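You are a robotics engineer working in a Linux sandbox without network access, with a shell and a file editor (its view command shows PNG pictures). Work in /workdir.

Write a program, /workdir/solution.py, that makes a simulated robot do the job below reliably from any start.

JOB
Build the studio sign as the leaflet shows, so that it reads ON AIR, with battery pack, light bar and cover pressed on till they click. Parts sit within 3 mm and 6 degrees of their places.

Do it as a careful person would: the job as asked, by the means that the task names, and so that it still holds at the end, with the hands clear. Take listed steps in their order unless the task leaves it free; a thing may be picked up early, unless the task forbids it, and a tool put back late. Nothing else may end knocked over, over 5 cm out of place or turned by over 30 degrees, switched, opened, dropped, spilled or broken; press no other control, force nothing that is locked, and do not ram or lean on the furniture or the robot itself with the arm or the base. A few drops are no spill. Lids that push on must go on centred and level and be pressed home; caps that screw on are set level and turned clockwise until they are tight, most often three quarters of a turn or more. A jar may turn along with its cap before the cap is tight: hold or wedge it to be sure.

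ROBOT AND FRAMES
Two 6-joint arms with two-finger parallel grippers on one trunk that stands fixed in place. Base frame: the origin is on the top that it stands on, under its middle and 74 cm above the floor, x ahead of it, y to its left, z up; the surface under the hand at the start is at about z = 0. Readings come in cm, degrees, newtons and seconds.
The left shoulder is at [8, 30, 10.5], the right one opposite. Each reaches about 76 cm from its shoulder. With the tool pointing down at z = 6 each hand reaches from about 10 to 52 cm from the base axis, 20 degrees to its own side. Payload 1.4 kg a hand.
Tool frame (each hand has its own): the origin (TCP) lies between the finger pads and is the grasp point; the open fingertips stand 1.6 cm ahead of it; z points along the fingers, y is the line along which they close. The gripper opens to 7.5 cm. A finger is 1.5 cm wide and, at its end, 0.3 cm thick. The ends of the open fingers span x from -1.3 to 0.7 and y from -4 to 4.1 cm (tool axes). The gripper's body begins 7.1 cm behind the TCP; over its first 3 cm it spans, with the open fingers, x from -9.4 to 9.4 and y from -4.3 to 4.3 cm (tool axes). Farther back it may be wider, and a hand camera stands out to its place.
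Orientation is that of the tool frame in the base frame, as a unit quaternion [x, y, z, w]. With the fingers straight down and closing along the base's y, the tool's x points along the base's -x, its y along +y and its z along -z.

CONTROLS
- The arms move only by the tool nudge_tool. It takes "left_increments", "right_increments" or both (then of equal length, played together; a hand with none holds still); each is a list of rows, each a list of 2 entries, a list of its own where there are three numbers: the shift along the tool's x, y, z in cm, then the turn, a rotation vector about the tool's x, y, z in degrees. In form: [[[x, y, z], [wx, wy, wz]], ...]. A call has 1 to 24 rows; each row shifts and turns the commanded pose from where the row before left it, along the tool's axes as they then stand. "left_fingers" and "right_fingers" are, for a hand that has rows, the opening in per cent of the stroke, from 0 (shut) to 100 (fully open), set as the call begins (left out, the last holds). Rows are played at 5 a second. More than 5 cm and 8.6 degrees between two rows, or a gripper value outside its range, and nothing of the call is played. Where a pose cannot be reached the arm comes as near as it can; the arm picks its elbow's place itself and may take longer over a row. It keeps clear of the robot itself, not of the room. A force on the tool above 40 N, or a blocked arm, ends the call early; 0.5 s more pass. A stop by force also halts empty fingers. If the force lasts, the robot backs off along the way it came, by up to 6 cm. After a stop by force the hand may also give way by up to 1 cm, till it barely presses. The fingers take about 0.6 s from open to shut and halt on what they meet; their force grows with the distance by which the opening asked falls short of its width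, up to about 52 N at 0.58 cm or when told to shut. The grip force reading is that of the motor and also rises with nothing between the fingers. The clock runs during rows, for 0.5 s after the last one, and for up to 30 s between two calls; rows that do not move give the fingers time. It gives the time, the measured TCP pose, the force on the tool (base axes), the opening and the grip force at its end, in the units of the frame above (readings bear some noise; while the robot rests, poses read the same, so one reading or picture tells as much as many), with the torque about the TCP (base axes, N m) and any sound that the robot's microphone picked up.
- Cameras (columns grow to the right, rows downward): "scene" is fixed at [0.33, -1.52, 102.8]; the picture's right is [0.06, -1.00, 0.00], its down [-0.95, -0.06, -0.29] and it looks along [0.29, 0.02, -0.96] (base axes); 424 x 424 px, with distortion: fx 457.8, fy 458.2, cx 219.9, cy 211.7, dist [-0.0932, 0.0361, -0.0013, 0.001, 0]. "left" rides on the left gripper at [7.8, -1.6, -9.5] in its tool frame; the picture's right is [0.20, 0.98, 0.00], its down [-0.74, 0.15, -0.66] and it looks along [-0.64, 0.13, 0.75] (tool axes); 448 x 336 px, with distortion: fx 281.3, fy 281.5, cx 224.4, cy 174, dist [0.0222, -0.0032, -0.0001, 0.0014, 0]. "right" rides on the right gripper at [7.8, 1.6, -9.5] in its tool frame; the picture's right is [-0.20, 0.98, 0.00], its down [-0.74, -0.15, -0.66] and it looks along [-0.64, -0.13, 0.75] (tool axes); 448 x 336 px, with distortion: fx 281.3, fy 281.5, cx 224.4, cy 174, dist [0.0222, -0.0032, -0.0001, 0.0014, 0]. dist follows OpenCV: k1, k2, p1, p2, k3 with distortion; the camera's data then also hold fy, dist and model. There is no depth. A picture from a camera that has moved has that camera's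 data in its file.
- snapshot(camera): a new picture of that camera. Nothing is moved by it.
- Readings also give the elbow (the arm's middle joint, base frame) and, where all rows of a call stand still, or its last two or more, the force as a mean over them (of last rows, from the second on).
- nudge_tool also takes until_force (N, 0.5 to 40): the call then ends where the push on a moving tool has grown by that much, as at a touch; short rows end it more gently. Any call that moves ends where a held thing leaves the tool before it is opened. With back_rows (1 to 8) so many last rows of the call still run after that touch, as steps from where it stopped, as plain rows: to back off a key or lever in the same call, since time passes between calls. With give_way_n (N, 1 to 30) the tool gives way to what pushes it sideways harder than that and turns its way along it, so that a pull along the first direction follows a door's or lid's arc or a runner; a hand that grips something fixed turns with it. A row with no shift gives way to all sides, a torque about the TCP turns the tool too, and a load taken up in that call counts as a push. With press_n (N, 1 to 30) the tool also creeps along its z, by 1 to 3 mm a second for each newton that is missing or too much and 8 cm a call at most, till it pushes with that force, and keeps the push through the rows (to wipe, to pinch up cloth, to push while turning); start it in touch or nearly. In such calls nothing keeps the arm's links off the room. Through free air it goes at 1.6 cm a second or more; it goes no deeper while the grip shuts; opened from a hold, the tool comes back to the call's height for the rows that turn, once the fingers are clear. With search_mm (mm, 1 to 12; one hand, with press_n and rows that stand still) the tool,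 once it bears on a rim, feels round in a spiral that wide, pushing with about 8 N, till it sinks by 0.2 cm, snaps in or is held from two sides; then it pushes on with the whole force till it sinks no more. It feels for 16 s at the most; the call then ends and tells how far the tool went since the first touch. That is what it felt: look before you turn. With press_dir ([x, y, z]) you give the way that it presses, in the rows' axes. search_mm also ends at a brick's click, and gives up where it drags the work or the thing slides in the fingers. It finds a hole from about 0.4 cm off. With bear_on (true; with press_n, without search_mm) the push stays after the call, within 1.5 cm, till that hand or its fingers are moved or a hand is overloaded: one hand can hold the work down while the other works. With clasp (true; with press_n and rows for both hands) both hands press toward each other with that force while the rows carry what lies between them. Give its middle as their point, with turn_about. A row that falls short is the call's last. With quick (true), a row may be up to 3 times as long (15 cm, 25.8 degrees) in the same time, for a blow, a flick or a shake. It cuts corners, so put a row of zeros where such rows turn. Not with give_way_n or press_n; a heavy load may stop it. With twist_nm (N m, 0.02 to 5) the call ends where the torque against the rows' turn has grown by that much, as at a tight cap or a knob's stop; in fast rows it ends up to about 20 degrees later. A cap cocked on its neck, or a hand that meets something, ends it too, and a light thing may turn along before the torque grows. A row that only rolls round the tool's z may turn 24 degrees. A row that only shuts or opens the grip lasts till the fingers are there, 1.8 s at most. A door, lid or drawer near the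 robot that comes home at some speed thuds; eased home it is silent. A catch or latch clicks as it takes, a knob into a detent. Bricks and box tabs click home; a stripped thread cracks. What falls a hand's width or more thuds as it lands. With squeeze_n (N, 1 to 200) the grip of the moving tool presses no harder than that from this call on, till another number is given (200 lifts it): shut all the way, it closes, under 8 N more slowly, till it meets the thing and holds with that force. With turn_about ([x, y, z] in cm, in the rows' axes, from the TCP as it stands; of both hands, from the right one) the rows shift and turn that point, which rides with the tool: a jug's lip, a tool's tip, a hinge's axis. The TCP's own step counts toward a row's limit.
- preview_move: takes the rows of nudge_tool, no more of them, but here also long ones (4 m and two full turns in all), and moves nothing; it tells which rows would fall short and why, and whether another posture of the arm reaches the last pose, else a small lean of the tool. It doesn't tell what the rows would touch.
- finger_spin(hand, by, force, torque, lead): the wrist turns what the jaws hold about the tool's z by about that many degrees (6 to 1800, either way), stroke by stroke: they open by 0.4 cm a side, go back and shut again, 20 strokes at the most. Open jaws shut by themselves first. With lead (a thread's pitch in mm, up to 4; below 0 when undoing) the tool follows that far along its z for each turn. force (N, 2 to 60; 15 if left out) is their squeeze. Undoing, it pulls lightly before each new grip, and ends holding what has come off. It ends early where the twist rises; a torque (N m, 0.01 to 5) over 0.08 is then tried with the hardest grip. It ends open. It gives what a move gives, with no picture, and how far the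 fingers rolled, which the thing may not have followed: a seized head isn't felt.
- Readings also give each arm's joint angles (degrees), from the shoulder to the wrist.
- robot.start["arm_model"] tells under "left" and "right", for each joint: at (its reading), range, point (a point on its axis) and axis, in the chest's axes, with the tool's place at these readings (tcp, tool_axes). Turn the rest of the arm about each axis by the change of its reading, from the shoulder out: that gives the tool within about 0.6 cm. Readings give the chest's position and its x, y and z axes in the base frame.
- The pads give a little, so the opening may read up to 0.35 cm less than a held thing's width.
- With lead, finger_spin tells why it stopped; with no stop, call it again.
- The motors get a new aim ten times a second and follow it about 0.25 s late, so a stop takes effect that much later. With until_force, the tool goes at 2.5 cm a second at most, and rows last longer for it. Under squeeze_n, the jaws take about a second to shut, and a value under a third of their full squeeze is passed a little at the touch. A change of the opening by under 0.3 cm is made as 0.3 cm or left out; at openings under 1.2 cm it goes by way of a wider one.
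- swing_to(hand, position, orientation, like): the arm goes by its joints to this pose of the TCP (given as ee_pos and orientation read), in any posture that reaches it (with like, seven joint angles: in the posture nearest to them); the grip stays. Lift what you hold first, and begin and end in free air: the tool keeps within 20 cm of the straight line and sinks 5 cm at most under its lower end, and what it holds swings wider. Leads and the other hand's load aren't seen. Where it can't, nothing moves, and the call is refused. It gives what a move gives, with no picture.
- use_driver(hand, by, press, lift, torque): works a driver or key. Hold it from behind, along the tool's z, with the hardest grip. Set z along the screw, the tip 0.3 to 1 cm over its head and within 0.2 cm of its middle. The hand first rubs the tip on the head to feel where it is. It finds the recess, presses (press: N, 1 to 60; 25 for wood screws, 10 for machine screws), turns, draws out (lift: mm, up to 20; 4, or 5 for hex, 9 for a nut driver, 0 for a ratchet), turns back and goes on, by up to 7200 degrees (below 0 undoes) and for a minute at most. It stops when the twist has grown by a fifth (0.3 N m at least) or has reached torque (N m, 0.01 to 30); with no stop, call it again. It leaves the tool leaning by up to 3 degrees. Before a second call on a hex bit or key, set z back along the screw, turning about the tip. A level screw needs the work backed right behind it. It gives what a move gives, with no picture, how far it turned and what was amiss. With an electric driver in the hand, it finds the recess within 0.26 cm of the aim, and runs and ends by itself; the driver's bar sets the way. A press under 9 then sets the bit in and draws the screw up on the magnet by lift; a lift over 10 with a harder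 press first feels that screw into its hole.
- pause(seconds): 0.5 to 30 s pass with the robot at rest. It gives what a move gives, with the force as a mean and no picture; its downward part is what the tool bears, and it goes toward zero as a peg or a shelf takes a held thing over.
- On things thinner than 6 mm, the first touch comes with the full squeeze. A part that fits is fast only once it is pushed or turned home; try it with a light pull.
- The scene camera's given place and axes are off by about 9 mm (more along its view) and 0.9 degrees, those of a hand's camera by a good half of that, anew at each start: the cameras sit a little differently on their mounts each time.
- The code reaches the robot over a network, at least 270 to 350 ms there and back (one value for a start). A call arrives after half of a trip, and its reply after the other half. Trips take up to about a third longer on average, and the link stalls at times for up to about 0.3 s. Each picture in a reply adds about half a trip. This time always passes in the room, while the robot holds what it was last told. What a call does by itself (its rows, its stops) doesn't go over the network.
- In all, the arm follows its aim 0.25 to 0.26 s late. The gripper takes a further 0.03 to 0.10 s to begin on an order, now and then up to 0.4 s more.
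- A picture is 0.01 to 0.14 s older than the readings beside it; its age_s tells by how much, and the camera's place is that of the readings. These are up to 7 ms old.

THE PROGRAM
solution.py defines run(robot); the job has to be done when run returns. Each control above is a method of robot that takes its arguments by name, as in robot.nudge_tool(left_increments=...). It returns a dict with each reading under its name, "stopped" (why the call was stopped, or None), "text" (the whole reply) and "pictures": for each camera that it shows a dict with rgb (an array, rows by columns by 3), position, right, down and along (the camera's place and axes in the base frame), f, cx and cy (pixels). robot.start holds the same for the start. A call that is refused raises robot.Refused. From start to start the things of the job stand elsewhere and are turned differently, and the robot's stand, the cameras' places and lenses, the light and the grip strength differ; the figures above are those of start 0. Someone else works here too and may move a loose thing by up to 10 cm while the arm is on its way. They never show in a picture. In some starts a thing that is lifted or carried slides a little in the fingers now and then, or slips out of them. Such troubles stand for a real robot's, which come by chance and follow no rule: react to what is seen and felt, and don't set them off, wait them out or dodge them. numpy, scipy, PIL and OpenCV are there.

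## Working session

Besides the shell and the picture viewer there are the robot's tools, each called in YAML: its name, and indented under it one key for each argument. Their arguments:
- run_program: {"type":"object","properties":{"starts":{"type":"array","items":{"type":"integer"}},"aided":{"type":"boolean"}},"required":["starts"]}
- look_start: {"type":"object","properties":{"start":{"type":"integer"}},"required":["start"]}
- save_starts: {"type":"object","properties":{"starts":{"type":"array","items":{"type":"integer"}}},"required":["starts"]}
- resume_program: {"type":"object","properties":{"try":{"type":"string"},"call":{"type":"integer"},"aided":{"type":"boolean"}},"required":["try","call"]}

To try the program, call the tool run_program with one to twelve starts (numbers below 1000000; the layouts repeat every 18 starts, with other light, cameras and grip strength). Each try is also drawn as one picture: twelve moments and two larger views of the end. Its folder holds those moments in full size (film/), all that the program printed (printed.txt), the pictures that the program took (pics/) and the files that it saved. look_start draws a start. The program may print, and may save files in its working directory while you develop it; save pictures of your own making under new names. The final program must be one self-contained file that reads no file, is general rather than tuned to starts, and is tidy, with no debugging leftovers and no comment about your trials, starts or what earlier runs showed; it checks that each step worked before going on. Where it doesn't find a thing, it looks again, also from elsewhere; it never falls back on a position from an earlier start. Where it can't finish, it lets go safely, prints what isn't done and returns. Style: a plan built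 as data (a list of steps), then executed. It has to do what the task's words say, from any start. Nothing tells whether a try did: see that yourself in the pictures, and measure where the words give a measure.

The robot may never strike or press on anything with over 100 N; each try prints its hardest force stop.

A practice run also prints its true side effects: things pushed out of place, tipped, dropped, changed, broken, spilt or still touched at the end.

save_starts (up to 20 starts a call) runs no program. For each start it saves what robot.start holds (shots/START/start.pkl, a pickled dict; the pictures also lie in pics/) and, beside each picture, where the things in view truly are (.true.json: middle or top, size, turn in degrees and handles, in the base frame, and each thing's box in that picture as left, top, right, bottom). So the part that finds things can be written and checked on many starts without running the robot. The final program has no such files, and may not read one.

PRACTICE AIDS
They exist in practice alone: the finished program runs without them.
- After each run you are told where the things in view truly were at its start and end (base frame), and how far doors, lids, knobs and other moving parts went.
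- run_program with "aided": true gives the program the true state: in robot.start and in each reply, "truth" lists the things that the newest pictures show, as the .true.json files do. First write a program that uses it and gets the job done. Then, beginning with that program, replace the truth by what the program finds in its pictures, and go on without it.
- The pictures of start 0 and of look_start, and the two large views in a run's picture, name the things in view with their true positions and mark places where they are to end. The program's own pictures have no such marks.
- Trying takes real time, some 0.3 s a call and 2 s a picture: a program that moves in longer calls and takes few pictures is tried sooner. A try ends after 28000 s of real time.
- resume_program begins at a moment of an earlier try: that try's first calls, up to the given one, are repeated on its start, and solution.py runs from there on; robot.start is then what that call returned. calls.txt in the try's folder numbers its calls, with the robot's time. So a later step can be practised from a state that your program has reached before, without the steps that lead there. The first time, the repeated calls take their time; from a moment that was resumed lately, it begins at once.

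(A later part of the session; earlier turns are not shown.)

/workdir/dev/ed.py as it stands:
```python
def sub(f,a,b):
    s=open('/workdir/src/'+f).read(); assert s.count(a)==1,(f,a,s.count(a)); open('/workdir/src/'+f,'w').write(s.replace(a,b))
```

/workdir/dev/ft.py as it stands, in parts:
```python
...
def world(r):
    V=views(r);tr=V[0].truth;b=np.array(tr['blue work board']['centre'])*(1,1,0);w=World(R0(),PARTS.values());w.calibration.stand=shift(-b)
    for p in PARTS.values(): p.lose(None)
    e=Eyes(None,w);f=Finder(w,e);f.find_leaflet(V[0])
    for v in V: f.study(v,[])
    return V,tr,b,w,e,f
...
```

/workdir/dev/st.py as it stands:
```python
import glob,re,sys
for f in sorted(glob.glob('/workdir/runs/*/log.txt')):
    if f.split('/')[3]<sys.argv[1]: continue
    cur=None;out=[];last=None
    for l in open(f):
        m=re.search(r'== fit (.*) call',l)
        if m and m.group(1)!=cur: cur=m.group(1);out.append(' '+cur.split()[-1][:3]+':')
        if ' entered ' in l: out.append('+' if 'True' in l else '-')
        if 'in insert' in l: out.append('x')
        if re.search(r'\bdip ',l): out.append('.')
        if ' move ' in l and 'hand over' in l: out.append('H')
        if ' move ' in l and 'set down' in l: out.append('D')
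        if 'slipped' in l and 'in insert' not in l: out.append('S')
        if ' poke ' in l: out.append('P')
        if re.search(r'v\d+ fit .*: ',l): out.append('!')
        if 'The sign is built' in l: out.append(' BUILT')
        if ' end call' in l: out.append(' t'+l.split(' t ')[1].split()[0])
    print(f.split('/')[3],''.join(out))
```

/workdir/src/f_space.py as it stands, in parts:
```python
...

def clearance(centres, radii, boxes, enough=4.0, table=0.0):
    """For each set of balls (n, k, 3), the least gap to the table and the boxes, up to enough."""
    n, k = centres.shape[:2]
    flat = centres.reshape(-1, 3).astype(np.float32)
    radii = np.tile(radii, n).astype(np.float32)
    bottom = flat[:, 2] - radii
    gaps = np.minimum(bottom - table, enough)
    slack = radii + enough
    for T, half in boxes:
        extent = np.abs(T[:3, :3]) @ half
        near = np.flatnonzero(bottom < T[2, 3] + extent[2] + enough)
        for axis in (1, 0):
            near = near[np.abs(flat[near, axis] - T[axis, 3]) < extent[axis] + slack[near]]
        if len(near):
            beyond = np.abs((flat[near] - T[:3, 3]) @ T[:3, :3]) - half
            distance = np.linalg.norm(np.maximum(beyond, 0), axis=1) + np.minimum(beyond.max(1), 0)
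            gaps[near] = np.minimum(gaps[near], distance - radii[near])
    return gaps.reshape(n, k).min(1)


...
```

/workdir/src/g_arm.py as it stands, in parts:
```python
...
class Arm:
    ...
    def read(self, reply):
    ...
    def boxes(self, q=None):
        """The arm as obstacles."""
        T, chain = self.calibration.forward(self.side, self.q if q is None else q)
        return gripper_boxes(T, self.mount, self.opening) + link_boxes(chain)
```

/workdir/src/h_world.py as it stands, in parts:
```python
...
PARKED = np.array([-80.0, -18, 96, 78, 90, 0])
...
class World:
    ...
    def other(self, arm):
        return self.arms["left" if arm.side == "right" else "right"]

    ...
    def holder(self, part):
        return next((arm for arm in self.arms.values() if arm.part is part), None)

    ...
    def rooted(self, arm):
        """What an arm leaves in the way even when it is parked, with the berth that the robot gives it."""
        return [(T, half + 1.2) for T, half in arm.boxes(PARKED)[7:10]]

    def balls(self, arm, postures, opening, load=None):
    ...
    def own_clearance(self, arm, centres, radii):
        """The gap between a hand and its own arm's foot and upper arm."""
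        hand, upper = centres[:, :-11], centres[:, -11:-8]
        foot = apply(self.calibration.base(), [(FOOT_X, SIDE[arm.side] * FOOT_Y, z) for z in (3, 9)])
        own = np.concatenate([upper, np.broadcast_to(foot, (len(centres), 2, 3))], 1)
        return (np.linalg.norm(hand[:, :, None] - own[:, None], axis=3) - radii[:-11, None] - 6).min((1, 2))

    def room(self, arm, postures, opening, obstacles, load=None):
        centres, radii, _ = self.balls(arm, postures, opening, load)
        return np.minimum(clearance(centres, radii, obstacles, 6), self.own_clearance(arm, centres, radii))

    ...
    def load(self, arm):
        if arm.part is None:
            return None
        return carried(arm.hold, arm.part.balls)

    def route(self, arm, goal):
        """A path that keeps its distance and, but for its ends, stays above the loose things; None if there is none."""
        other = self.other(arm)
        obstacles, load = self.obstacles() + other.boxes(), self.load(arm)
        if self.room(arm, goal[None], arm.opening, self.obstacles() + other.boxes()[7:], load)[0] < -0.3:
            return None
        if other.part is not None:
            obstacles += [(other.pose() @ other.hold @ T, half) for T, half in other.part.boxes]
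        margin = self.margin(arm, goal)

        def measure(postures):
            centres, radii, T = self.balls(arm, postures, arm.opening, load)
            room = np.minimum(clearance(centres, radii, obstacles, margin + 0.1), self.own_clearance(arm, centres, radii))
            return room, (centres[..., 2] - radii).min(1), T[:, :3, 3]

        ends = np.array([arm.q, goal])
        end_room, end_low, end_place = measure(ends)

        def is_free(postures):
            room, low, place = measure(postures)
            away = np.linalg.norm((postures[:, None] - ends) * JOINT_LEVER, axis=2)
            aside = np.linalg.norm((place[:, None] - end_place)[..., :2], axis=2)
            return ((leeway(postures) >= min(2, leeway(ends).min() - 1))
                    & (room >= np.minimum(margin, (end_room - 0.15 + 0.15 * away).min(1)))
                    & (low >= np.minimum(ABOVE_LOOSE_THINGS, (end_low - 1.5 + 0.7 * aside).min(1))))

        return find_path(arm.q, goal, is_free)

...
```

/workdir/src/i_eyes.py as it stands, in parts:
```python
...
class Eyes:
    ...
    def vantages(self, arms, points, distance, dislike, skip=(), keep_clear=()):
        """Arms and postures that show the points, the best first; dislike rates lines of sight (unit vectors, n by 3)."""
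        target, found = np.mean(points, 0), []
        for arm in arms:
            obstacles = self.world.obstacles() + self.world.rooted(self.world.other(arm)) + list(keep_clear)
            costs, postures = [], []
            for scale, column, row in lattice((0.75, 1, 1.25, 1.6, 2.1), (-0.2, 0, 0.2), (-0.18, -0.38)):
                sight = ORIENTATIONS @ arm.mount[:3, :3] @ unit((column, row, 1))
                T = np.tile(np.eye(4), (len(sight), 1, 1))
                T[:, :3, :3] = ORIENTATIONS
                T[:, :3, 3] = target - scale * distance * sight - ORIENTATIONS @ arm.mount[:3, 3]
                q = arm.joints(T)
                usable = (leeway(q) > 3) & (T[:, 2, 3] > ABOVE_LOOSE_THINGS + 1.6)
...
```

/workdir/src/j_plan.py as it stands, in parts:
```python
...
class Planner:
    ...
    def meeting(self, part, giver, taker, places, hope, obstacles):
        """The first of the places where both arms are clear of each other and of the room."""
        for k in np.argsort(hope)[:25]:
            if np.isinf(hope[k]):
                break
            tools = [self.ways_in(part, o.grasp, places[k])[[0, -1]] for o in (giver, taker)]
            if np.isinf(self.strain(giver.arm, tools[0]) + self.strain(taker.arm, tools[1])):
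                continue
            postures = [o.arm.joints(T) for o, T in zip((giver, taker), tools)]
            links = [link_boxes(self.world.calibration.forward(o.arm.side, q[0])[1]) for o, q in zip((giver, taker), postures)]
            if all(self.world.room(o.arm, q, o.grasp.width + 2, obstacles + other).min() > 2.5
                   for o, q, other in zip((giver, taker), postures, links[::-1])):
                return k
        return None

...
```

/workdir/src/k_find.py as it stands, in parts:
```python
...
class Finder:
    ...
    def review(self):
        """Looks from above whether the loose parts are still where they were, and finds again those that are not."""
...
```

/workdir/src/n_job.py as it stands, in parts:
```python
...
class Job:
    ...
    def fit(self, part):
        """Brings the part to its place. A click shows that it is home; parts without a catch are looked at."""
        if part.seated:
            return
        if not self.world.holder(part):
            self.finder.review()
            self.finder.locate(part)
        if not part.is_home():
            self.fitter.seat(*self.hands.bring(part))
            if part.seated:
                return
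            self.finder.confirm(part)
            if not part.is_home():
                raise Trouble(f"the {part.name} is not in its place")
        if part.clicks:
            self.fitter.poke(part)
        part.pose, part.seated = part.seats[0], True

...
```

```bash
cd /workdir && python3 - <<'E'
exec(open('/workdir/dev/ed.py').read())
sub('n_job.py','''        if not self.world.holder(part):
            self.finder.review()
''','''        if not self.world.holder(part):
            if self.world.failures:
                part.doubt = None
            self.finder.review()
''')
sub('f_space.py','''def clearance(centres,''','''def grown(boxes, by):
    return [(T, half + by) for T, half in boxes]


def clearance(centres,''')
sub('h_world.py','''        return [(T, half + 1.2) for T, half in arm.boxes(PARKED)[7:10]]
''','''        return grown(arm.boxes(PARKED)[7:10], 1.2)

    def berth(self):
        """How much farther than from all else a hand must stay from the other arm's wrist, or the robot stops itself."""
        return 2.2 + 0.5 * self.failures
''')
sub('h_world.py','''        obstacles, load = self.obstacles() + other.boxes(), self.load(arm)
        if self.room(arm, goal[None], arm.opening, self.obstacles() + other.boxes()[7:], load)[0] < -0.3:
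            return None
''','''        rival, load = other.boxes(), self.load(arm)
        if self.room(arm, goal[None], arm.opening, self.obstacles() + rival[7:], load)[0] < -0.3:
            return None
        obstacles = self.obstacles() + rival + grown(rival[-1:], self.berth())
''')
sub('h_world.py','''            room = np.minimum(clearance(centres, radii, obstacles, margin + 0.1), self.own_clearance(arm, centres, radii))
            return room, (centres[..., 2] - radii).min(1), T[:, :3, 3]
''','''            room = np.min([clearance(centres, radii, obstacles, margin + 0.1), self.own_clearance(arm, centres, radii),
                           clearance(centres[:, -1:], radii[-1:] + self.berth(), rival, margin + 0.1, -math.inf)], 0)
            return room, (centres[..., 2] - radii).min(1), T[:, :3, 3]
''')
sub('j_plan.py','''            if all(self.world.room(o.arm, q, o.grasp.width + 2, obstacles + other).min() > 2.5
''','''            if all(self.world.room(o.arm, q, o.grasp.width + 2, obstacles + other + grown(other[-1:], self.world.berth() - 1)).min() > 2.5
''')
sub('i_eyes.py','''self.world.rooted(self.world.other(arm)) + list(keep_clear)''','''self.world.rooted(self.world.other(arm)) + grown(keep_clear, self.world.berth())''')
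E
python3 dev/mk.py; export OMP_NUM_THREADS=1 OPENBLAS_NUM_THREADS=1; cat dev/mock.py | head -80; python3 dev/st.py 031
```

```text
calls []
"""kinematic stand-in: python3 dev/mock.py starts...  (build first with dev/mk.py)"""
import sys,os,time,pickle,traceback;sys.path.insert(0,'/workdir/dev')
from lay import things
os.makedirs('/tmp/mock%d'%os.getpid(),exist_ok=True);os.chdir('/tmp/mock%d'%os.getpid())
exec(''.join(open('/workdir/src/'+f).read() for f in sorted(os.listdir('/workdir/src')))+open('/workdir/dev/rec.py').read());CPS=[]
VERB=os.environ.get('V');LINE=[]
def print(*a,**k):
    if VERB: _print(*a,**k)
    elif a[0] in(' pick',' move'): LINE.append(f"{a[1][0]}{a[2][:3]}{a[3]:.0f}" if a[0]==' pick' or a[2]!='seat' else f"s{a[3]:.0f}")
    elif a[0]=='==' and a[1]=='fit': LINE.append('\033[0m|'[4:]+a[2].split()[-1][:3])
    elif len(a)==1 and not str(a[0]).startswith(' '): LINE.append('\n   !'+str(a[0])[-600:]+'\n')
keep=lambda *a,**k:None;checkpoint=keep
Arm.band=lambda s:np.zeros(6);BACKLASH=np.zeros(6)
def truth_poses(part,t,b):
    ce=np.array(t['centre'])-b
    if t['tilt']<45: Rs=[rot(Z,t['yaw']+k) for k in(0,180)]
    else: Rs=[rot(Z,t['yaw']+k)@rot(X,90+s*(t['tilt']-90))@rot(Z,m) for k in(0,180) for m in(0,180) for s in ((1,-1) if t['tilt']>92 else (1,))]
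    return [pose(R,ce)@shift(-part.middle) for R in Rs]
class Mock:
    class Refused(Exception): pass
    def __init__(s,n):
        s.start=pickle.load(open(f'/workdir/shots/{n}/start.pkl','rb'));s.truth=list(things(n).values());s.start['truth']=s.truth
        s.T={h:forward(h,np.delete(s.start[h+'_joint angles'],2))[0] for h in SIDE};s.open={h:7.5 for h in SIDE};s.t=0;s.pics=0;s.calls=0;s.width=0
    def reply(s):
        r=dict(t=round(s.t),stopped=None,text='',heard='snap')
        for h,T in s.T.items():
            q=inverse(h,T);assert leeway(q)>-4,(h,q)
            r.update({h+'_joint angles':np.insert(q,2,0),h+'_ee_pos':T[:3,3],h+'_orientation':Rotation.from_matrix(T[:3,:3]).as_quat(),h+'_opening':s.open[h],h+'_force':[0,0,0],h+'_wrist_torque':[0,0,0],h+'_finger_force':0})
        return r
    def nudge_tool(s,**k):
        s.calls+=1
        for h in SIDE:
            rows=k.get(h+'_increments',[]);assert len(rows)<=24;s.t+=.2*len(rows)+.45
            for a,b in rows: assert np.linalg.norm(a)<=5 and np.linalg.norm(b)<=8.6;s.T[h]=s.T[h]@pose(from_rotvec(b),a)
            if h+'_fingers' in k: s.open[h]=k[h+'_fingers']*.075 or s.width
        return s.reply()
    def snapshot(s,camera): s.pics+=1;s.t+=.3;return dict()
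class V0: fit=1
def look(self,arm):
    self.robot.snapshot(camera=arm.side);c=self.world.calibration;c.learn(arm.side,arm.q,arm.pose()[:3,3],np.eye(6)*100,np.zeros(6));return V0()
Eyes.look=look;Eyes.calibrate_mount=lambda s,a:1;Eyes.fit_part=lambda s,p,T,v,c:(T,1)
Eyes.scene=lambda s:V0();glow=lambda *a:0
def B(): return np.array(TRUTH['blue work board']['centre'])*(1,1,0)
def find_site(s): s.world.calibration.stand=shift(-B())
Eyes.find_site=find_site
def find_leaflet(s,v):
    y=TRUTH['studio sign leaflet']['centre'][1]-B()[1] if 'studio sign leaflet' in TRUTH else 0
    s.world.surroundings=NEIGHBOURS+[box((-0.3,y-21.4,0),(15,y+21.4,30),LEAFLET)]
    for part in s.world.parts.values():
        if NAMES[part.name] in TRUTH: P=truth_poses(part,TRUTH[NAMES[part.name]],B());part.pose=P[RNG.integers(len(P))]
        else: part.pose=part.seats[0];part.seated=True
Finder.find_leaflet=find_leaflet
_grip=Hands.grip
def grip(s,part,option,sight): M.width=option.grasp.width;return _grip(s,part,option,sight)
Hands.grip=grip
def locate(s,part):
    if part.doubt is None:
        if s.close_view(Guess(part,part.pose),[part]) is None: LINE.append('NOVIEW '+part.name)
        part.doubt=LEVEL
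Finder.locate=Finder.confirm=locate;Finder.study=lambda s,v,p:v;Finder.review=lambda s:None;Finder.sight=lambda s,p,v:p.pose
def confirm(s,part): part.doubt=None;locate(s,part)
Finder.confirm=confirm
Fitter.insert=lambda s,arm,seat,w:arm.slide(seat@inv(arm.hold)) or True
TRIES["fit"]=3
if __name__=='__main__':
  for n in sys.argv[1:]:
    n=int(n);RNG=np.random.default_rng(n);M=Mock(n%18);TRUTH.clear();t=time.time();LINE.clear()
    run(M)
    _print('start',n,'t',round(M.t),'calls',M.calls,'pics',M.pics,'cpu',round(time.time()-t),' '.join(LINE).replace('\n   !The sign is built.\n',''),flush=True)
031_start108  pac:.+ bar:HS!H+ O:.+ N:..+ R:D.+ I:H.+ A:H..+ pan:+ cov:+ BUILT t931.8
031_start109  pac:.+ bar:+ O:.+ N:H.+ R:!!!!!!!!!!!! t449.4
031_start110  pac:.+ bar:!H-!+ O:D.+ N:.+ R:D...+ I:!!!!!!!!!!!! t604.4
031_start114  pac:..+ bar:H--+P O:.+ N:......+ R:D.+ I:.+ A:D...+ pan:H+ cov:+ BUILT t1068.4
031_start115  pac:...+ bar:H+ O:...+ N:..+ R:D.+ I:..+ A:DH..+ pan:---!---!H+ cov:+ BUILT t1014.7
031_start116  pac:...+ bar:H--+P O:.+ N:.+ R:D.+ I:D..+ A:D.+ pan:xx!x!x!x!xx!x!x!x!---!+--!---!-+ cov:+ BUILT t1468.8
031_start117  pac:...+ bar:!H---!D+ O:.+ N:.+ R:H....+ I:.+ A:!!!!!!!!!!!! t775.8
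031_start118  pac:.+ bar:H+P O:.+ N:..+ R:D.+ I:.+ A:H.+ pan:+ cov:+ BUILT t899.9
031_start119  pac:.+ bar:H---!D+ O:D.+ N:.+ R:.+ I:D.+ A:.......+ pan:-+ cov:+ BUILT t1057.8
031_start120  t29.4
031_start122  pac:..+ bar:H+ O:H.+ N:H.+ R:D..+ I:H!!xx!.+ A:.+ pan:+ cov:!!!xxx!+ BUILT t1051.8
031_start123  pac:.+ bar:H+ O:.+ N:H...+ R:D.+ I:.+ A:H..+ pan:+ cov:+ BUILT t881.1
```

```bash
cd /workdir && for s in 114 117; do echo "#### $s"; awk '/== fit light bar/{p=1} /== fit letter O/{p=0} p' runs/031_start$s/log.txt | cut -c1-190 | grep -v inspect | head -75; done
```

```text
#### 114
v025 == fit light bar call 87 t 228.4 cpu 47
v026  pick left hand over 15.1 2.2 [0.5  0.87 0.  ] 156.1
v027    sight 0.72 | bar up[ 0.01 -1.   -0.  ] m18.7 e0.87 c0.95 s1.00 [ 0.3  -0.06 -0.34 -1.15  1.65  0.07] truth[-0.17  0.31  0.21] y110 t90
v028    sight 0.88 | bar up[ 0.01 -1.   -0.  ] m18.7 e0.88 c0.90 s1.00 [-0.01 -0.06 -0.01 -0.06  0.14  0.05] truth[-0.16  0.38  0.21] y110 t90
v028   closed 2.2 2.06 [-0.35  0.32 -0.06 -1.19 -0.76 -1.29]
v028  move left hand over 12.5 [0.5  0.87 0.  ] 254.7
v029   hold 0.85 fit 0.89 [0.01 0.02 0.07 0.22 1.23 0.57] truth[-0.07  0.35  0.05] y57 t38
v029   glow 0
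v030   hand-over 0.71 fit 0.74 [-0.24  0.28  0.12  0.33  0.29 -0.92] truth[ 0.18  0.07 -0.17] y57 t38
v031   hand-over 0.72 fit 0.66 [-0.01 -0.02 -0.04 -0.15 -0.27 -0.3 ] truth[ 0.19  0.09 -0.12] y57 t38
v031   closed 1.4 1.32 [-0.01 -0.    0.03 -1.05 -0.28  0.79]
v031  move right seat 6.7 [-0.26  0.   -0.97] 280.4
v031   seat at call 115
v032   hold 0.78 fit 0.87 [-0.31 -0.01 -0.    0.49 -0.21 -0.45] truth[ 0.06  0.   -0.02] y-89 t1
v032   glow 1.0
v033   hold 0.79 fit 0.86 [ 0.02 -0.01 -0.01 -0.04  0.13  0.08] truth[0.08 0.   0.01] y-90 t3
v033   glow 1.0
v033      rub 0 [-0.7   0.33 -0.19 -0.63  0.41  1.52] w 0.40 F 3.0 [0. 0. 0. 0. 0. 0.]
v033      rub 0 [-0.68  0.26 -0.36 -0.57  0.19  1.75] w 0.41 F 3.6 [ 0.18 -0.01  0.    0.18  0.    0.  ]
v033      rub 0 [-0.74  0.24 -0.61 -0.59  0.56  1.77] w 0.67 F 4.3 [ 0.3  -0.27  0.    0.3   0.    0.  ]
v033      rub 1 [-0.28  0.41 -0.37 -0.25  0.31  0.7 ] w 0.40 F 2.0 [0. 0. 0. 0. 0. 0.]
v033      rub 1 [-0.27  0.36 -0.3  -0.25  0.37  0.59] w 0.46 F 2.0 [ 0.    0.   -0.09  0.    0.06 -0.35]
v033      rub 1 [-0.23  0.5  -0.18 -0.23  0.22  0.27] w 0.60 F 2.0 [ 0.    0.   -0.23  0.   -0.08 -0.62]
v033      rub 1 [-0.12  0.31 -0.2  -0.12  0.45  0.31] w 0.67 F 2.0 [ 0.    0.   -0.46  0.   -0.01 -0.67]
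v033      rub 1 [-0.2   0.46 -0.22 -0.19  0.21  0.37] w 0.86 F 2.0 [ 0.    0.   -0.67  0.   -0.2  -0.75]
v033      rub 1 [-0.11  0.28 -0.27 -0.09  0.54  0.45] w 0.93 F 2.0 [ 0.    0.   -0.86  0.   -0.13 -0.87]
v033      rub 1 [-0.25  0.51 -0.28 -0.23 -0.05  0.39] w 1.04 F 2.0 [ 0.    0.   -1.    0.   -0.23 -1.  ]
v033      rub 1 [-0.07  0.24 -0.32 -0.05  0.56  0.43] w 1.15 F 2.0 [ 0.    0.   -1.    0.   -0.12 -1.  ]
v033      rub 1 [-0.2   0.51 -0.24 -0.18 -0.23  0.31] w 1.22 F 2.0 [ 0.    0.   -1.    0.   -0.18 -1.  ]
v033   entered False 330.1 truth[-0.18 -0.2   1.  ] y-90 t0
v035   hold 0.80 0.78 fit 0.64 [ 0.13 -0.01 -0.07 -0.27  2.17  1.15] truth[ 0.   -0.13 -0.03] y-88 t1
v035   glow 1.0
v037   hold 0.80 0.80 fit 0.64 [-0.01 -0.    0.01  0.19 -0.12 -0.22] truth[ 0.08 -0.12 -0.08] y-90 t3
v037   glow 1.0
v037      rub 0 [-0.6   0.27 -0.07 -0.53  0.31  1.56] w 0.40 F 3.0 [0. 0. 0. 0. 0. 0.]
v037      rub 0 [-0.55  0.19 -0.14 -0.46  0.16  1.72] w 0.37 F 3.6 [0.12 0.03 0.   0.12 0.   0.  ]
v037      rub 0 [-0.6   0.14 -0.32 -0.5   0.34  1.72] w 0.59 F 4.3 [ 0.22 -0.19  0.    0.22  0.    0.  ]
v037      rub 0 [-0.67  0.33 -0.42 -0.52 -0.2   1.98] w 0.60 F 4.6 [ 0.3  -0.18  0.    0.3   0.    0.  ]
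v037      rub 0 [-0.78  0.27 -0.54 -0.64  0.85  1.8 ] w 0.94 F 4.6 [ 0.3  -0.51  0.    0.3   0.    0.  ]
v037      rub 0 [-0.78  0.38 -0.65 -0.59 -0.21  2.04] w 0.97 F 4.6 [ 0.3  -0.48  0.    0.3   0.    0.  ]
v037      rub 1 [-0.41  0.33 -0.38 -0.38  0.26  0.81] w 0.40 F 2.0 [0. 0. 0. 0. 0. 0.]
v037      rub 1 [-0.41  0.27 -0.34 -0.38  0.39  0.68] w 0.52 F 2.0 [ 0.    0.   -0.08  0.    0.12 -0.43]
v037      rub 1 [-0.34  0.39 -0.19 -0.34  0.1   0.33] w 0.53 F 2.0 [ 0.    0.   -0.19  0.    0.11 -0.76]
v037      rub 1 [-0.23  0.26 -0.2  -0.22  0.45  0.34] w 0.67 F 2.0 [ 0.    0.   -0.41  0.    0.25 -0.85]
v037      rub 1 [-0.25  0.42 -0.21 -0.24  0.3   0.35] w 0.83 F 2.0 [ 0.    0.   -0.62  0.    0.09 -0.95]
v037      rub 1 [-0.2   0.22 -0.26 -0.18  0.65  0.45] w 0.92 F 2.0 [ 0.    0.   -0.83  0.    0.18 -1.  ]
v037      rub 1 [-0.22  0.41 -0.28 -0.2   0.12  0.49] w 1.04 F 2.0 [ 0.    0.   -0.99  0.    0.06 -1.  ]
v037      rub 1 [-0.17  0.16 -0.29 -0.15  0.51  0.52] w 1.25 F 2.0 [ 0.    0.   -1.    0.    0.27 -1.  ]
v037      rub 1 [-0.15  0.48 -0.24 -0.13  0.08  0.35] w 1.30 F 2.0 [ 0.    0.   -1.    0.    0.13 -1.  ]
v037   entered False 382.9 truth[-0.29 -0.4   1.  ] y-89 t0
v039   hold 0.81 0.80 fit 0.65 [ 0.06 -0.02  0.05  0.01  2.37  0.33] truth[ 0.06 -0.07 -0.05] y-89 t0
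v039   glow 1.0
v041   hold 0.77 0.80 fit 0.65 [-0.08 -0.01  0.07  0.41 -0.45 -0.42] truth[0.02 0.03 0.03] y-89 t2
v041   glow 1.0
v041      rub 0 [-1.06 -0.09 -0.6  -0.94  0.03  1.5 ] w 0.40 F 2.0 [0. 0. 0. 0. 0. 0.]
v041      rub 1 [ 0.07 -0.17 -0.79  0.07 -0.07 -0.31] w 0.40 F 3.0 [0. 0. 0. 0. 0. 0.]
v041      rub 1 [ 0.07 -0.25 -0.86  0.07  0.08 -0.59] w 0.44 F 3.6 [0.   0.   0.   0.   0.04 0.  ]
v041   entered True 401.0 truth[0.02 0.   0.2 ] y-90 t1
v041    press 15 False [-6.77  0.07  2.4 ] [2.4, 0.3, 18.6]
v041    press 21 False [-6.89  0.03  2.3 ] [0.9, -0.9, 24.4]
v041    press 26 False [-7.03  0.02  2.08] [2.5, -0.7, 27.0]
v043   hold 0.82 0.78 fit 0.72 [-0.04  0.04  0.05 -0.78 -0.48 -0.26] truth[0.   0.08 0.09] y-90 t0
v043   glow 1.0
v043    height 0.19 apart 0.22 truth[0.02 0.   0.2 ] y-90 t0
v044   confirm right 0.86 | bar up[-0.01 -0.01  1.  ] m25.0 e0.94 c1.00 s1.00 [  0.03  -0.02   0.15  -1.35   0.73 179.81] apart 0.25 truth[0.02 0.   0.1 ] y-90 t0
v045   poke right [ 0.  0. -1.] truth[0.02 0.   0.1 ] y-90 t0
v045     ! 199  ['heard: snap']
v045    press 20 True [-6.99 -0.01  4.59] [2.0, 2.5, 21.8]
#### 117
v021 == fit light bar call 79 t 193.0 cpu 38
v022  pick right hand over 14.0 2.2 [-0.5   0.87  0.  ] 193.0
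v023    sight 0.77 | bar up[-0.01 -1.    0.01] m13.6 e0.89 c1.00 s0.43 [ 0.14  0.19 -0.25  1.55  0.81  0.79] truth[-0.1  -0.24  0.21] y77 t90
v024    sight 0.73 | bar up[-0.01 -1.    0.01] m-8.3 e0.22 c-0.84 s0.45 [-0.27  0.06  0.01 -0.06 -0.05  0.66] truth[-3.93 -6.7   0.2 ] y77 t90
v024 fit light bar: the light bar is not as it was
v024 == fit light bar call 85 t None cpu 39
v025   gone | bar up[-0.01 -1.    0.01] m-11.0 e0.00 c-1.00 s0.87 truth[-4.2  -6.64  0.21] y77 t90
v029   found light bar truth[ 0.46 -0.57 -0.43] y77 t90
v029  pick right hand over 15.4 2.2 [ 0.26 -0.97  0.  ] 229.1
v030    sight 0.72 | bar up[-0.    1.    0.01] m13.1 e0.85 c1.00 s0.42 [ 0.51 -0.31 -0.59 -1.09  0.55 -1.38] truth[-0.05 -0.26  0.15] y77 t90
v030   closed 2.2 2.05 [-0.11  0.17 -0.15  0.15 -0.12  0.3 ]
v030  move right hand over 13.6 [ 0.26 -0.97  0.  ] 273.0
v031   hold 0.82 fit 0.89 [-0.23 -0.1   0.2  -0.18 -0.98 -0.75] truth[ 0.37 -0.44  0.18] y146 t63
v031   glow 0
v032   hand-over 0.80 fit 0.70 [-1.09  0.41  0.2  -0.19 -0.7  -0.24] truth[ 1.36 -0.95 -0.13] y146 t63
v033   hand-over 0.77 fit 0.60 [-0.03  0.02 -0.07 -0.17  0.18  0.01] truth[ 1.39 -0.97 -0.06] y146 t63
v034   hand-over 0.79 fit 0.69 [-0.02  0.06  0.03  0.38 -0.17 -0.1 ] truth[ 1.41 -1.03 -0.09] y146 t63
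v034   closed 1.4 1.32 [-0.02  0.01  0.2  -0.2  -0.09 -1.71]
v034  move left seat 5.8 [-0.26  0.   -0.97] 300.3
v034   seat at call 127
v035   hold 0.87 fit 0.89 [-0.07 -0.    0.12  0.01 -0.07  0.2 ] truth[ 0.01 -1.67 -0.15] y90 t0
v035   glow 1.0
v036   hold 0.88 fit 0.89 [-0.01  0.    0.02 -0.09 -0.07  0.04] truth[-0.01 -1.65 -0.19] y90 t2
v036   glow 1.0
v036      rub 0 [-0.64 -0.03  0.09 -0.58 -0.12  1.65] w 0.40 F 1.6 [0. 0. 0. 0. 0. 0.]
v036      rub 0 [-0.66  0.   -0.16 -0.57 -0.44  1.72] w 0.52 F 1.9 [0.15 0.12 0.   0.15 0.   0.  ]
v036      rub 0 [-0.78 -0.19 -0.5  -0.68 -0.26  1.49] w 0.58 F 2.2 [0.3  0.07 0.   0.3  0.   0.  ]
v036      rub 0 [-0.81  0.02 -0.7  -0.64 -0.6   1.8 ] w 0.74 F 2.7 [0.3  0.24 0.   0.3  0.   0.  ]
v036      rub 1 [-0.55 -0.23 -0.28 -0.52 -0.58  0.76] w 0.40 F 2.2 [0. 0. 0. 0. 0. 0.]
v036      rub 1 [-0.51 -0.31 -0.33 -0.49 -0.55  0.57] w 0.81 F 2.2 [ 0.    0.   -0.16  0.    0.41 -0.39]
v036      rub 1 [-0.48 -0.29 -0.23 -0.47 -0.46  0.38] w 0.90 F 2.2 [ 0.    0.   -0.28  0.    0.5  -0.65]
v036      rub 1 [-0.13 -0.3  -0.31 -0.12  0.39 -0.17] w 0.88 F 2.2 [ 0.    0.   -0.46  0.    0.48 -0.78]
v036      rub 1 [-0.1  -0.04 -0.39 -0.09 -0.18 -0.14] w 0.99 F 2.2 [ 0.    0.   -0.6   0.    0.38 -0.78]
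v036      rub 1 [-0.03 -0.2  -0.34 -0.02  0.36 -0.17] w 1.04 F 2.2 [ 0.    0.   -0.68  0.    0.43 -0.78]
v036      rub 1 [-0.06 -0.01 -0.56 -0.06 -0.23 -0.1 ] w 1.16 F 2.2 [ 0.    0.   -0.79  0.    0.31 -0.78]
v036      rub 1 [ 0.02 -0.19 -0.4   0.03  0.39 -0.07] w 1.25 F 2.2 [ 0.    0.   -0.79  0.    0.4  -0.78]
v036      rub 1 [-0.    0.03 -0.61  0.01 -0.32 -0.05] w 1.30 F 2.2 [ 0.    0.   -0.86  0.    0.27 -0.78]
v036   entered False 359.0 truth[ 0.02 -1.6   0.5 ] y90 t3
v038   hold 0.87 0.73 fit 0.67 [-0.13  0.03  0.33 -0.09 -5.33  0.17] truth[ 0.04 -1.6   0.08] y91 t3
v038   glow 1.0
v040   hold 0.89 0.74 fit 0.63 [-0.   -0.01 -0.01  0.03  0.11 -0.06] truth[ 0.04 -1.62 -0.08] y90 t3
v040   glow 1.0
v040      rub 0 [-0.71 -0.01  0.17 -0.63 -0.09  1.92] w 0.40 F 1.7 [0. 0. 0. 0. 0. 0.]
v040      rub 0 [-0.22  0.24  0.06 -0.14 -0.25  1.73] w 0.41 F 2.1 [0.18 0.01 0.   0.18 0.   0.  ]
v040      rub 0 [-0.35 -0.06 -0.08 -0.27  0.39  1.6 ] w 0.53 F 2.5 [ 0.11 -0.12  0.    0.11  0.    0.  ]
v040      rub 0 [-0.37  0.01 -0.21 -0.28 -0.47  1.65] w 0.70 F 3.0 [0.11 0.05 0.   0.11 0.   0.  ]
v040      rub 0 [-0.52 -0.12 -0.59 -0.43  0.33  1.31] w 0.84 F 3.6 [ 0.12 -0.09  0.    0.12  0.    0.  ]
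v040      rub 1 [ 0.72  0.01 -0.36  0.72  0.13 -0.04] w 0.40 F 2.0 [0. 0. 0. 0. 0. 0.]
v040   entered False 390.1 truth[-0.09 -2.3   0.5 ] y90 t3
v042   hold 0.87 0.73 fit 0.71 [-0.13 -0.01  0.3  -0.09 -4.84 -0.41] truth[-0.04 -1.64  0.14] y90 t3
v042   glow 1.0
v044   hold 0.86 0.74 fit 0.71 [ 0.01  0.   -0.03 -0.16  0.24 -0.04] truth[-0.01 -1.6   0.03] y90 t3
v044   glow 1.0
v044      rub 0 [-0.59 -0.06 -0.89 -0.53  0.03  0.59] w 0.40 F 2.3 [0. 0. 0. 0. 0. 0.]
v044      rub 1 [ 0.61  0.06 -0.45  0.62 -0.02 -0.02] w 0.40 F 1.6 [0. 0. 0. 0. 0. 0.]
v044      rub 1 [ 0.65 -0.04 -0.74  0.66  0.08 -0.17] w 0.45 F 2.0 [ 0.    0.   -0.04  0.    0.05  0.  ]
v044   entered False 407.3 truth[ 0.02 -0.9   0.5 ] y90 t3
v044 fit light bar: the light bar did not go into its place
v044 == fit light bar call 183 t 409.4 cpu 52
v044  move left set down 22.2 [-0.26  0.   -0.97] 409.4
v045   hold 0.76 fit 0.71 [-0.08 -0.03  0.15  0.4  -2.11  0.01] truth[ 0.92 -1.39 -0.09] y120 t0
v045   glow 1.0
v045   down [-0.14 -0.13  0.27 -0.25 -0.03 -0.33]
v045  pick left seat 8.5 1.4 [-0.5   0.   -0.87] 429.3
v046    sight 0.68 | bar up[0.03 0.02 1.  ] m8.4 e0.50 c1.00 s1.00 [ 0.02 -0.68  0.42  0.84  1.57 -0.2 ] truth[ 0.68 -0.62 -0.42] y120 t0
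v047    sight 0.76 | bar up[0.03 0.02 1.  ] m9.8 e0.53 c1.00 s1.00 [ 0.36 -0.04 -0.01  0.    0.12  0.13] truth[ 0.32 -0.58 -0.41] y120 t0
v048    sight 0.71 | bar up[0.03 0.03 1.  ] m8.1 e0.48 c1.00 s1.00 [-0.03 -0.03  0.04 -0.26  0.67  0.11] truth[ 0.35 -0.55 -0.45] y120 t0
v048   closed 1.4 1.29 [-0.1  -0.01  0.04 -0.4  -0.36 -0.2 ]
v048  move left seat 5.8 [-0.5   0.   -0.87] 448.5
v048   seat at call 201
v049   hold 0.85 fit 0.90 [-0.43 -0.04  0.45  0.07 -1.12 -0.05] truth[ 0.08 -0.29 -0.09] y90 t2
v049   glow 1.0
v050   hold 0.84 fit 0.64 [-0.04  0.04  0.02 -0.11 -0.25 -0.07] truth[ 0.01 -0.29 -0.13] y90 t3
v050   glow 0
v050      rub 0 [-0.08  0.13 -0.11 -0.03  0.16  1.29] w 0.40 F 3.0 [0. 0. 0. 0. 0. 0.]
```

```bash
cd /workdir && for s in 108 109 110 115 116 118 119 122 123; do echo "#### $s"; awk '/== fit light bar/{p=1} /== fit letter O/{p=0} p' runs/031_start$s/log.txt | grep -E "rub 0|entered|move .* seat|seat at" | cut -c6-120 | sed 's/ \[0. 0. 0. 0. 0. 0.\]//' | head -24; done
```

```text
#### 108
 move left seat 5.7 [ 0.26  0.   -0.97] 318.9
  seat at call 125
     rub 0 [-0.72 -0.13 -0.17 -0.63 -0.17  1.63] w 0.40 F 1.6
     rub 0 [-0.85  0.1  -0.89 -0.71 -0.22  1.48] w 0.47 F 1.9 [0.18 0.07 0.   0.18 0.   0.  ]
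  entered True 351.2 truth[ 0.02 -0.1   0.3 ] y-90 t2
#### 109
 move left seat 5.5 [-0.26  0.   -0.97] 260.6
  seat at call 105
     rub 0 [-0.88 -0.03 -0.85 -0.77 -0.16  1.26] w 0.40 F 1.6
  entered True 283.7 truth[0.02 0.   0.1 ] y-90 t0
#### 110
 move right seat 5.5 [-0.26  0.   -0.97] 279.6
  seat at call 116
     rub 0 [-0.64  0.25 -0.01 -0.57  0.31  1.7 ] w 0.40 F 2.0
     rub 0 [-0.7   0.31 -0.17 -0.61 -0.04  1.68] w 0.37 F 2.4 [ 0.15 -0.03  0.    0.15  0.    0.  ]
     rub 0 [-0.76  0.2  -0.2  -0.64  0.72  1.97] w 0.62 F 2.9 [ 0.3  -0.28  0.    0.3   0.    0.  ]
     rub 0 [-0.55  0.71 -0.66 -0.43  0.23  1.47] w 0.44 F 3.4 [ 0.3  -0.46  0.    0.3   0.    0.  ]
  entered False 304.3 truth[-0.29 -0.4   1.  ] y91 t1
 move right seat 5.4 [-0.26  0.   -0.97] 305.5
  seat at call 129
     rub 0 [-0.84  0.1  -0.54 -0.74  0.17  1.42] w 0.40 F 2.2
     rub 0 [-0.91  0.23 -0.97 -0.73 -0.18  1.67] w 0.41 F 2.7 [0.24 0.01 0.   0.24 0.   0.  ]
  entered True 338.9 truth[0.02 0.1  0.2 ] y90 t1
#### 115
 move left seat 5.7 [-0.5   0.   -0.87] 248.8
  seat at call 111
     rub 0 [ 0.07  0.44 -0.11  0.11  0.35  1.1 ] w 0.40 F 2.9
     rub 0 [ 0.05  0.45 -0.2   0.09  0.37  1.12] w 0.50 F 3.5 [-0.21 -0.1   0.   -0.21  0.    0.  ]
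     rub 0 [-0.47 -0.01 -0.64 -0.4   0.55  0.93] w 0.64 F 4.2 [-0.41 -0.24  0.   -0.41  0.    0.  ]
  entered True 297.5 truth[0.02 0.   0.2 ] y90 t1
#### 116
 move right seat 6.8 [-0.26  0.   -0.97] 258.8
  seat at call 113
     rub 0 [-0.78  0.36 -0.4  -0.69  0.35  1.5 ] w 0.40 F 3.0
     rub 0 [-0.84  0.2  -0.7  -0.68  0.11  1.82] w 0.38 F 3.6 [0.21 0.02 0.   0.21 0.   0.  ]
  entered False 303.2 truth[-0.18 -0.1   1.  ] y-90 t0
     rub 0 [-0.75  0.05 -0.01 -0.67  0.09  1.78] w 0.40 F 3.0
     rub 0 [-0.48  0.32 -0.19 -0.39  0.03  1.59] w 0.36 F 3.6 [ 0.2  -0.04  0.    0.2   0.    0.  ]
     rub 0 [-0.63  0.24 -0.37 -0.51  0.52  1.87] w 0.63 F 4.3 [ 0.26 -0.3   0.    0.26  0.    0.  ]
     rub 0 [-0.64  0.3  -0.51 -0.51 -0.08  1.79] w 0.66 F 4.5 [ 0.3  -0.28  0.    0.3   0.    0.  ]
     rub 0 [-0.8   0.22 -0.68 -0.64  0.75  1.79] w 0.96 F 4.5 [ 0.3  -0.59  0.    0.3   0.    0.  ]
  entered False 352.7 truth[-0.39 -0.4   1.  ] y-87 t0
     rub 0 [-0.92 -0.13 -0.7  -0.81 -0.04  1.33] w 0.40 F 2.0
  entered True 371.4 truth[0.02 0.   0.2 ] y-90 t1
#### 118
 move right seat 5.5 [ 0.26  0.   -0.97] 267.4
  seat at call 103
     rub 0 [-0.55  0.2  -0.02 -0.48  0.17  1.65] w 0.40 F 2.3
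     rub 0 [-0.27  0.55 -0.03 -0.2   0.13  1.59] w 0.25 F 2.7 [ 0.1  -0.15  0.    0.1   0.    0.  ]
     rub 0 [-0.6  -0.06 -0.61 -0.5   0.33  1.39] w 0.37 F 3.3 [ 0.06 -0.27  0.    0.06  0.    0.  ]
  entered True 303.4 truth[0.02 0.1  0.3 ] y-90 t1
#### 119
 move right seat 6.1 [-0.26  0.   -0.97] 231.0
  seat at call 96
     rub 0 [-0.62 -0.32  0.02 -0.55 -0.32  1.78] w 0.40 F 3.0
     rub 0 [-0.36 -0.06 -0.29 -0.28 -0.57  1.47] w 0.55 F 3.6 [0.14 0.15 0.   0.14 0.   0.  ]
     rub 0 [-0.67 -0.23 -0.83 -0.54  0.15  1.44] w 0.59 F 4.2 [0.14 0.12 0.   0.14 0.   0.  ]
  entered False 273.8 truth[-0.09 -0.1   0.7 ] y-90 t3
     rub 0 [-0.58 -0.09 -0.49 -0.5   0.02  1.39] w 0.40 F 3.0
     rub 0 [-0.77 -0.02 -0.93 -0.6  -0.17  1.61] w 0.54 F 3.6 [0.12 0.14 0.   0.12 0.   0.  ]
  entered False 314.0 truth[ 0.02 -0.1   0.7 ] y-90 t2
     rub 0 [-0.64 -0.34 -0.05 -0.56 -0.28  1.73] w 0.40 F 3.0
     rub 0 [-0.44 -0.02 -0.3  -0.35 -0.43  1.49] w 0.54 F 3.6 [0.14 0.14 0.   0.14 0.   0.  ]
     rub 0 [-0.68 -0.23 -0.84 -0.55  0.27  1.36] w 0.57 F 4.3 [0.19 0.1  0.   0.19 0.   0.  ]
  entered False 352.4 truth[ 0.02 -0.1   0.7 ] y-90 t3
 move right seat 6.0 [ 0.26  0.   -0.97] 394.8
  seat at call 177
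     rub 0 [-0.74 -0.16 -0.42 -0.64 -0.16  1.57] w 0.40 F 3.0
     rub 0 [-0.9  -0.05 -1.02 -0.73 -0.3   1.62] w 0.55 F 3.6 [0.19 0.15 0.   0.19 0.   0.  ]
  entered True 427.8 truth[ 0.02 -0.1   0.1 ] y90 t0
#### 122
 move right seat 5.8 [ 0.26  0.   -0.97] 246.7
  seat at call 106
     rub 0 [-0.85  0.15 -0.23 -0.75  0.09  1.78] w 0.40 F 2.6
     rub 0 [-0.94  0.19 -0.53 -0.79 -0.28  1.91] w 0.43 F 3.1 [0.25 0.03 0.   0.25 0.   0.  ]
     rub 0 [-0.92 -0.13 -1.17 -0.69  0.09  1.79] w 0.51 F 3.7 [ 0.3  -0.05  0.    0.3   0.    0.  ]
  entered True 290.0 truth[0.02 0.1  0.1 ] y90 t0
#### 123
 move left seat 5.9 [-0.5   0.   -0.87] 253.9
  seat at call 104
     rub 0 [-0.12  0.37 -0.25 -0.07  0.33  1.15] w 0.40 F 3.0
     rub 0 [-0.27  0.37 -0.51 -0.2   0.39  1.17] w 0.46 F 3.6 [-0.11 -0.06  0.   -0.11  0.    0.  ]
     rub 0 [-0.44  0.24 -0.78 -0.33  0.86  1.29] w 0.73 F 4.3 [-0.16 -0.33  0.   -0.16  0.    0.  ]
  entered True 293.2 truth[0.02 0.   0.1 ] y90 t0
```

```bash
cd /workdir && sed -n '/^def edge_samples/,$p' src/d_view.py
```

```text
def edge_samples(views, shape, T, others=(), motion=np.eye(4)):
    """For each view, the points and tangents of the edges (shape at T) that it shows once the shape has made the motion."""
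    found = []
    for view in views:
        index = visible_edges(view, shape, motion @ T, others)
        found.append((view, apply(T, shape.points[index]), shape.tangents[index] @ T[:3, :3].T))
    return found


def moved(samples, motion):
    return [(view, apply(motion, points), tangents @ motion[:3, :3].T) for view, points, tangents in samples]


def fit_motion(samples, pivot, covariance, reaches, motion=np.eye(4)):
    """The likeliest motion that lays edge samples on their pictures' steps, its normal equations and each sample's fit."""
    prior = np.linalg.inv(covariance)
    for reach in reaches:
        evidence = [edge_evidence(*sample, reach, pivot) for sample in moved(samples, motion)]
        H, g = sum(e[0] for e in evidence), sum(e[1] for e in evidence)
        so_far = untwist(motion, pivot)
        motion = twist(np.linalg.solve(H + prior, g - prior @ so_far), pivot) @ motion
    return motion, H, g + H @ so_far, np.concatenate([e[2] for e in evidence])


def twists(steps, pivot):
    """The motions of many steps at once."""
    motions = np.tile(np.eye(4), (len(steps), 1, 1))
    motions[:, :3, :3] = Rotation.from_rotvec(steps[:, 3:], degrees=True).as_matrix()
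    motions[:, :3, 3] = steps[:, :3] + pivot - motions[:, :3, :3] @ pivot
    return motions


def ridge_score(view, points, tangents, motions, spread):
    """Mean edge response of the points under each of many small motions."""
    _, normals = outline(view, points, tangents)
    heading = np.rint(np.arctan2(normals[:, 1], normals[:, 0]) / np.pi * HEADINGS).astype(np.intp) % HEADINGS
    points = np.vstack([points.T, np.ones(len(points))]).astype(np.float32)
    scores = []
    for some in np.array_split(motions, 1 + len(motions) // 2000):
        local = (inv(view.T) @ some)[:, :3].astype(np.float32) @ points
        scale = view.f / np.maximum(local[:, 2], 1)
        u = np.clip(local[:, 0] * scale + float(view.centre[0] + 0.5), 0, view.size[0] - 1).astype(np.intp)
        v = np.clip(local[:, 1] * scale + float(view.centre[1] + 0.5), 0, view.size[1] - 1).astype(np.intp)
        scores.append(view.ridges(spread)[heading, v, u].mean(1))
    return np.concatenate(scores)


def likely_motions(samples, pivot, covariance, pixels):
    """Searches the motions that the covariance allows, up to about so many pixels; gives the best few and the grid's step."""
    samples = [(view, p[::1 + len(p) // 250], t[::1 + len(p) // 250]) for view, p, t in samples if len(p)]
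    root = np.linalg.cholesky(covariance)
    J = np.vstack([pixel_jacobian(view, p, outline(view, p, t)[1], pivot) for view, p, t in samples]) @ root
    _, sigma, axes = np.linalg.svd(J / math.sqrt(len(J)), full_matrices=False)
    sigma = np.maximum(sigma, 1e-9)
    reach = np.minimum(3.4 * sigma, pixels)
    step = 1.5
    while np.prod(2 * (reach // step) + 1) > 160000:
        step *= 1.1
    grid = lattice(*[np.arange(-(r // step), r // step + 1) for r in reach])
    grid = grid[np.linalg.norm(grid * step / reach, axis=1) <= 1]
    motions = twists((grid * step / sigma) @ axes @ root.T, pivot)
    score = sum(len(p) * ridge_score(view, p, t, motions, round(step)) for view, p, t in samples) / len(J)
    score -= 0.003 * ((grid * step / sigma) ** 2).sum(1)
    best = []
    while len(best) < 4 + step and score.max() > -1:
        best.append(motions[score.argmax()])
        score[np.abs(grid - grid[score.argmax()]).max(1) <= 1] = -1
    return best, step


def slid_motions(samples, motion, covariance):
    """Long edges fit anywhere along themselves: gives the motions slid along them that suit the other edges best."""
    tangents = np.vstack([t for _, _, t in samples])
    found = []
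    for along in np.linalg.eigh(tangents.T @ tangents)[1].T[1:]:
        across = moved([(view, p[keep], t[keep]) for view, p, t in samples
                        for keep in [np.abs(t @ along) < 0.8] if keep.any()], motion)
        along = motion[:3, :3] @ along
        reach = min(4.0, 4 * math.sqrt(along @ covariance[:3, :3] @ along))
        slides = np.array([shift(s * along) for s in np.arange(-reach, reach, 0.04)])
        if across and reach > 0.15:
            score = sum(len(p) * ridge_score(view, p, t, slides, 1) for view, p, t in across)
            if np.linalg.norm(slides[score.argmax(), :3, 3]) > 0.1:
                found.append(slides[score.argmax()] @ motion)
    return found


def polished_motion(samples, pivot, covariance, motion, count=300, reach=12):
    """Neighbouring edges offer many fits a pixel or two apart: runs a crowd of linear fits and gives the best."""
    lines = [(view, p, *outline(view, p, t)) for view, p, t in moved(samples, motion) if len(p)]
    J = np.vstack([pixel_jacobian(view, p, normals, pivot) for view, p, _, normals in lines])
    steps = [np.vstack(a) for a in zip(*[view.steps(pixels, normals, reach) for view, _, pixels, normals in lines])]
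    offsets, trusts = [a.astype(np.float32).ravel() for a in likeliest_steps(*steps, np.arange(-reach, reach + 0.1, 0.5), 2)]
    middles = np.arange(len(J)) * (4 * reach + 1) + 2 * reach
    prior, so_far = np.linalg.inv(covariance), untwist(motion, pivot)
    crowd = np.vstack([np.random.default_rng(len(J)).multivariate_normal(
        np.zeros(6), np.linalg.inv(prior / 2 + J.T @ J / len(J) / pixels ** 2), count // 3) for pixels in (0.4, 0.8, 1.4)])
    J, outer = J.astype(np.float32), (J[:, :, None] * J[:, None]).reshape(-1, 36).astype(np.float32)
    for scale in (1.6, 1.3, 1.0, 0.8, 0.7, 0.7, None):
        slid = crowd.astype(np.float32) @ J.T
        index = middles + np.clip(np.rint(2 * slid), -2 * reach, 2 * reach).astype(np.intp)
        miss, trust, pull = offsets[index] - slid, trusts[index], (crowd + so_far) @ prior
        if scale:
            weight = trust / (1 + (miss / scale) ** 2) ** 2
            crowd += np.linalg.solve((weight @ outer).reshape(-1, 6, 6) + prior, ((weight * miss) @ J - pull)[..., None])[..., 0]
    return twist(crowd[(agreement(miss, trust).sum(1) - 0.5 * (pull * (crowd + so_far)).sum(1)).argmax()], pivot) @ motion


def match_edges(sampler, pivot, covariance):
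    """The motion that best lays a model on its pictures, and the samples with their fit (0 to 1).

    The sampler gives the edges that show after a motion. A coarse search is followed by finer ones round its result.
    """
    prior = np.linalg.inv(covariance)

    def merit(fit):
        step = untwist(fit[0], pivot)
        return fit[3].sum() - 0.5 * step @ prior @ step

    def fitted(starts, reaches):
        return [fit_motion(samples, pivot, covariance, reaches, start) for start in starts]

    motion, samples, coarse = np.eye(4), sampler(np.eye(4)), True
    for pixels in (200, 12, 12, 12, 12):
        if sum(len(points) for _, points, _ in samples) < 12:
            return motion, samples, np.zeros(1)
        best = stay = fitted([motion], (2, 2))[0]
        if coarse:
            starts, step = likely_motions(moved(samples, motion), pivot, covariance, pixels)
            best = max([best] + fitted([start @ motion for start in starts],
                                       [r for r in (8, 8, 6, 6, 4, 4) if r <= 2.7 * step] + [3, 2, 2]), key=merit)
            coarse = step > 2.5
        best = max([best] + fitted(slid_motions(samples, best[0], covariance), (3, 3, 2, 2)), key=merit)
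        best = max([best] + fitted([polished_motion(samples, pivot, covariance, best[0])], (2, 2)), key=merit)
        motion, samples = best[0], sampler(best[0])
        if merit(best) - merit(stay) < 0.01 * len(best[3]) and not coarse:
            break
    motion, _, _, fit = fitted([motion], (2, 2))[0]
    return motion, samples, fit if len(fit) >= 12 else np.zeros(1)


def cover(view, hulls, grow):
    """The pixels covered by convex bodies, each given by its corners."""
    mask = np.zeros(view.size[::-1], np.uint8)
    for hull in hulls:
        hull = np.asarray(hull, float)
        depth = (hull - view.T[:3, 3]) @ view.T[:3, 2] - 1.1
        cuts = [a + (b - a) * da / (da - db) for a, da in zip(hull, depth) for b, db in zip(hull, depth) if da > 0 > db]
        if depth.max() > 0:
            pixels = view.project(np.vstack([hull[depth > 0], *cuts]))
            corners = cv2.convexHull(np.rint(np.clip(pixels, -3e4, 3e4) * 8).astype(np.int32))
            cv2.fillConvexPoly(mask, corners, 1, shift=3)
    return cv2.dilate(mask, cv2.getStructuringElement(cv2.MORPH_ELLIPSE, (2 * grow + 1,) * 2)) > 0
```

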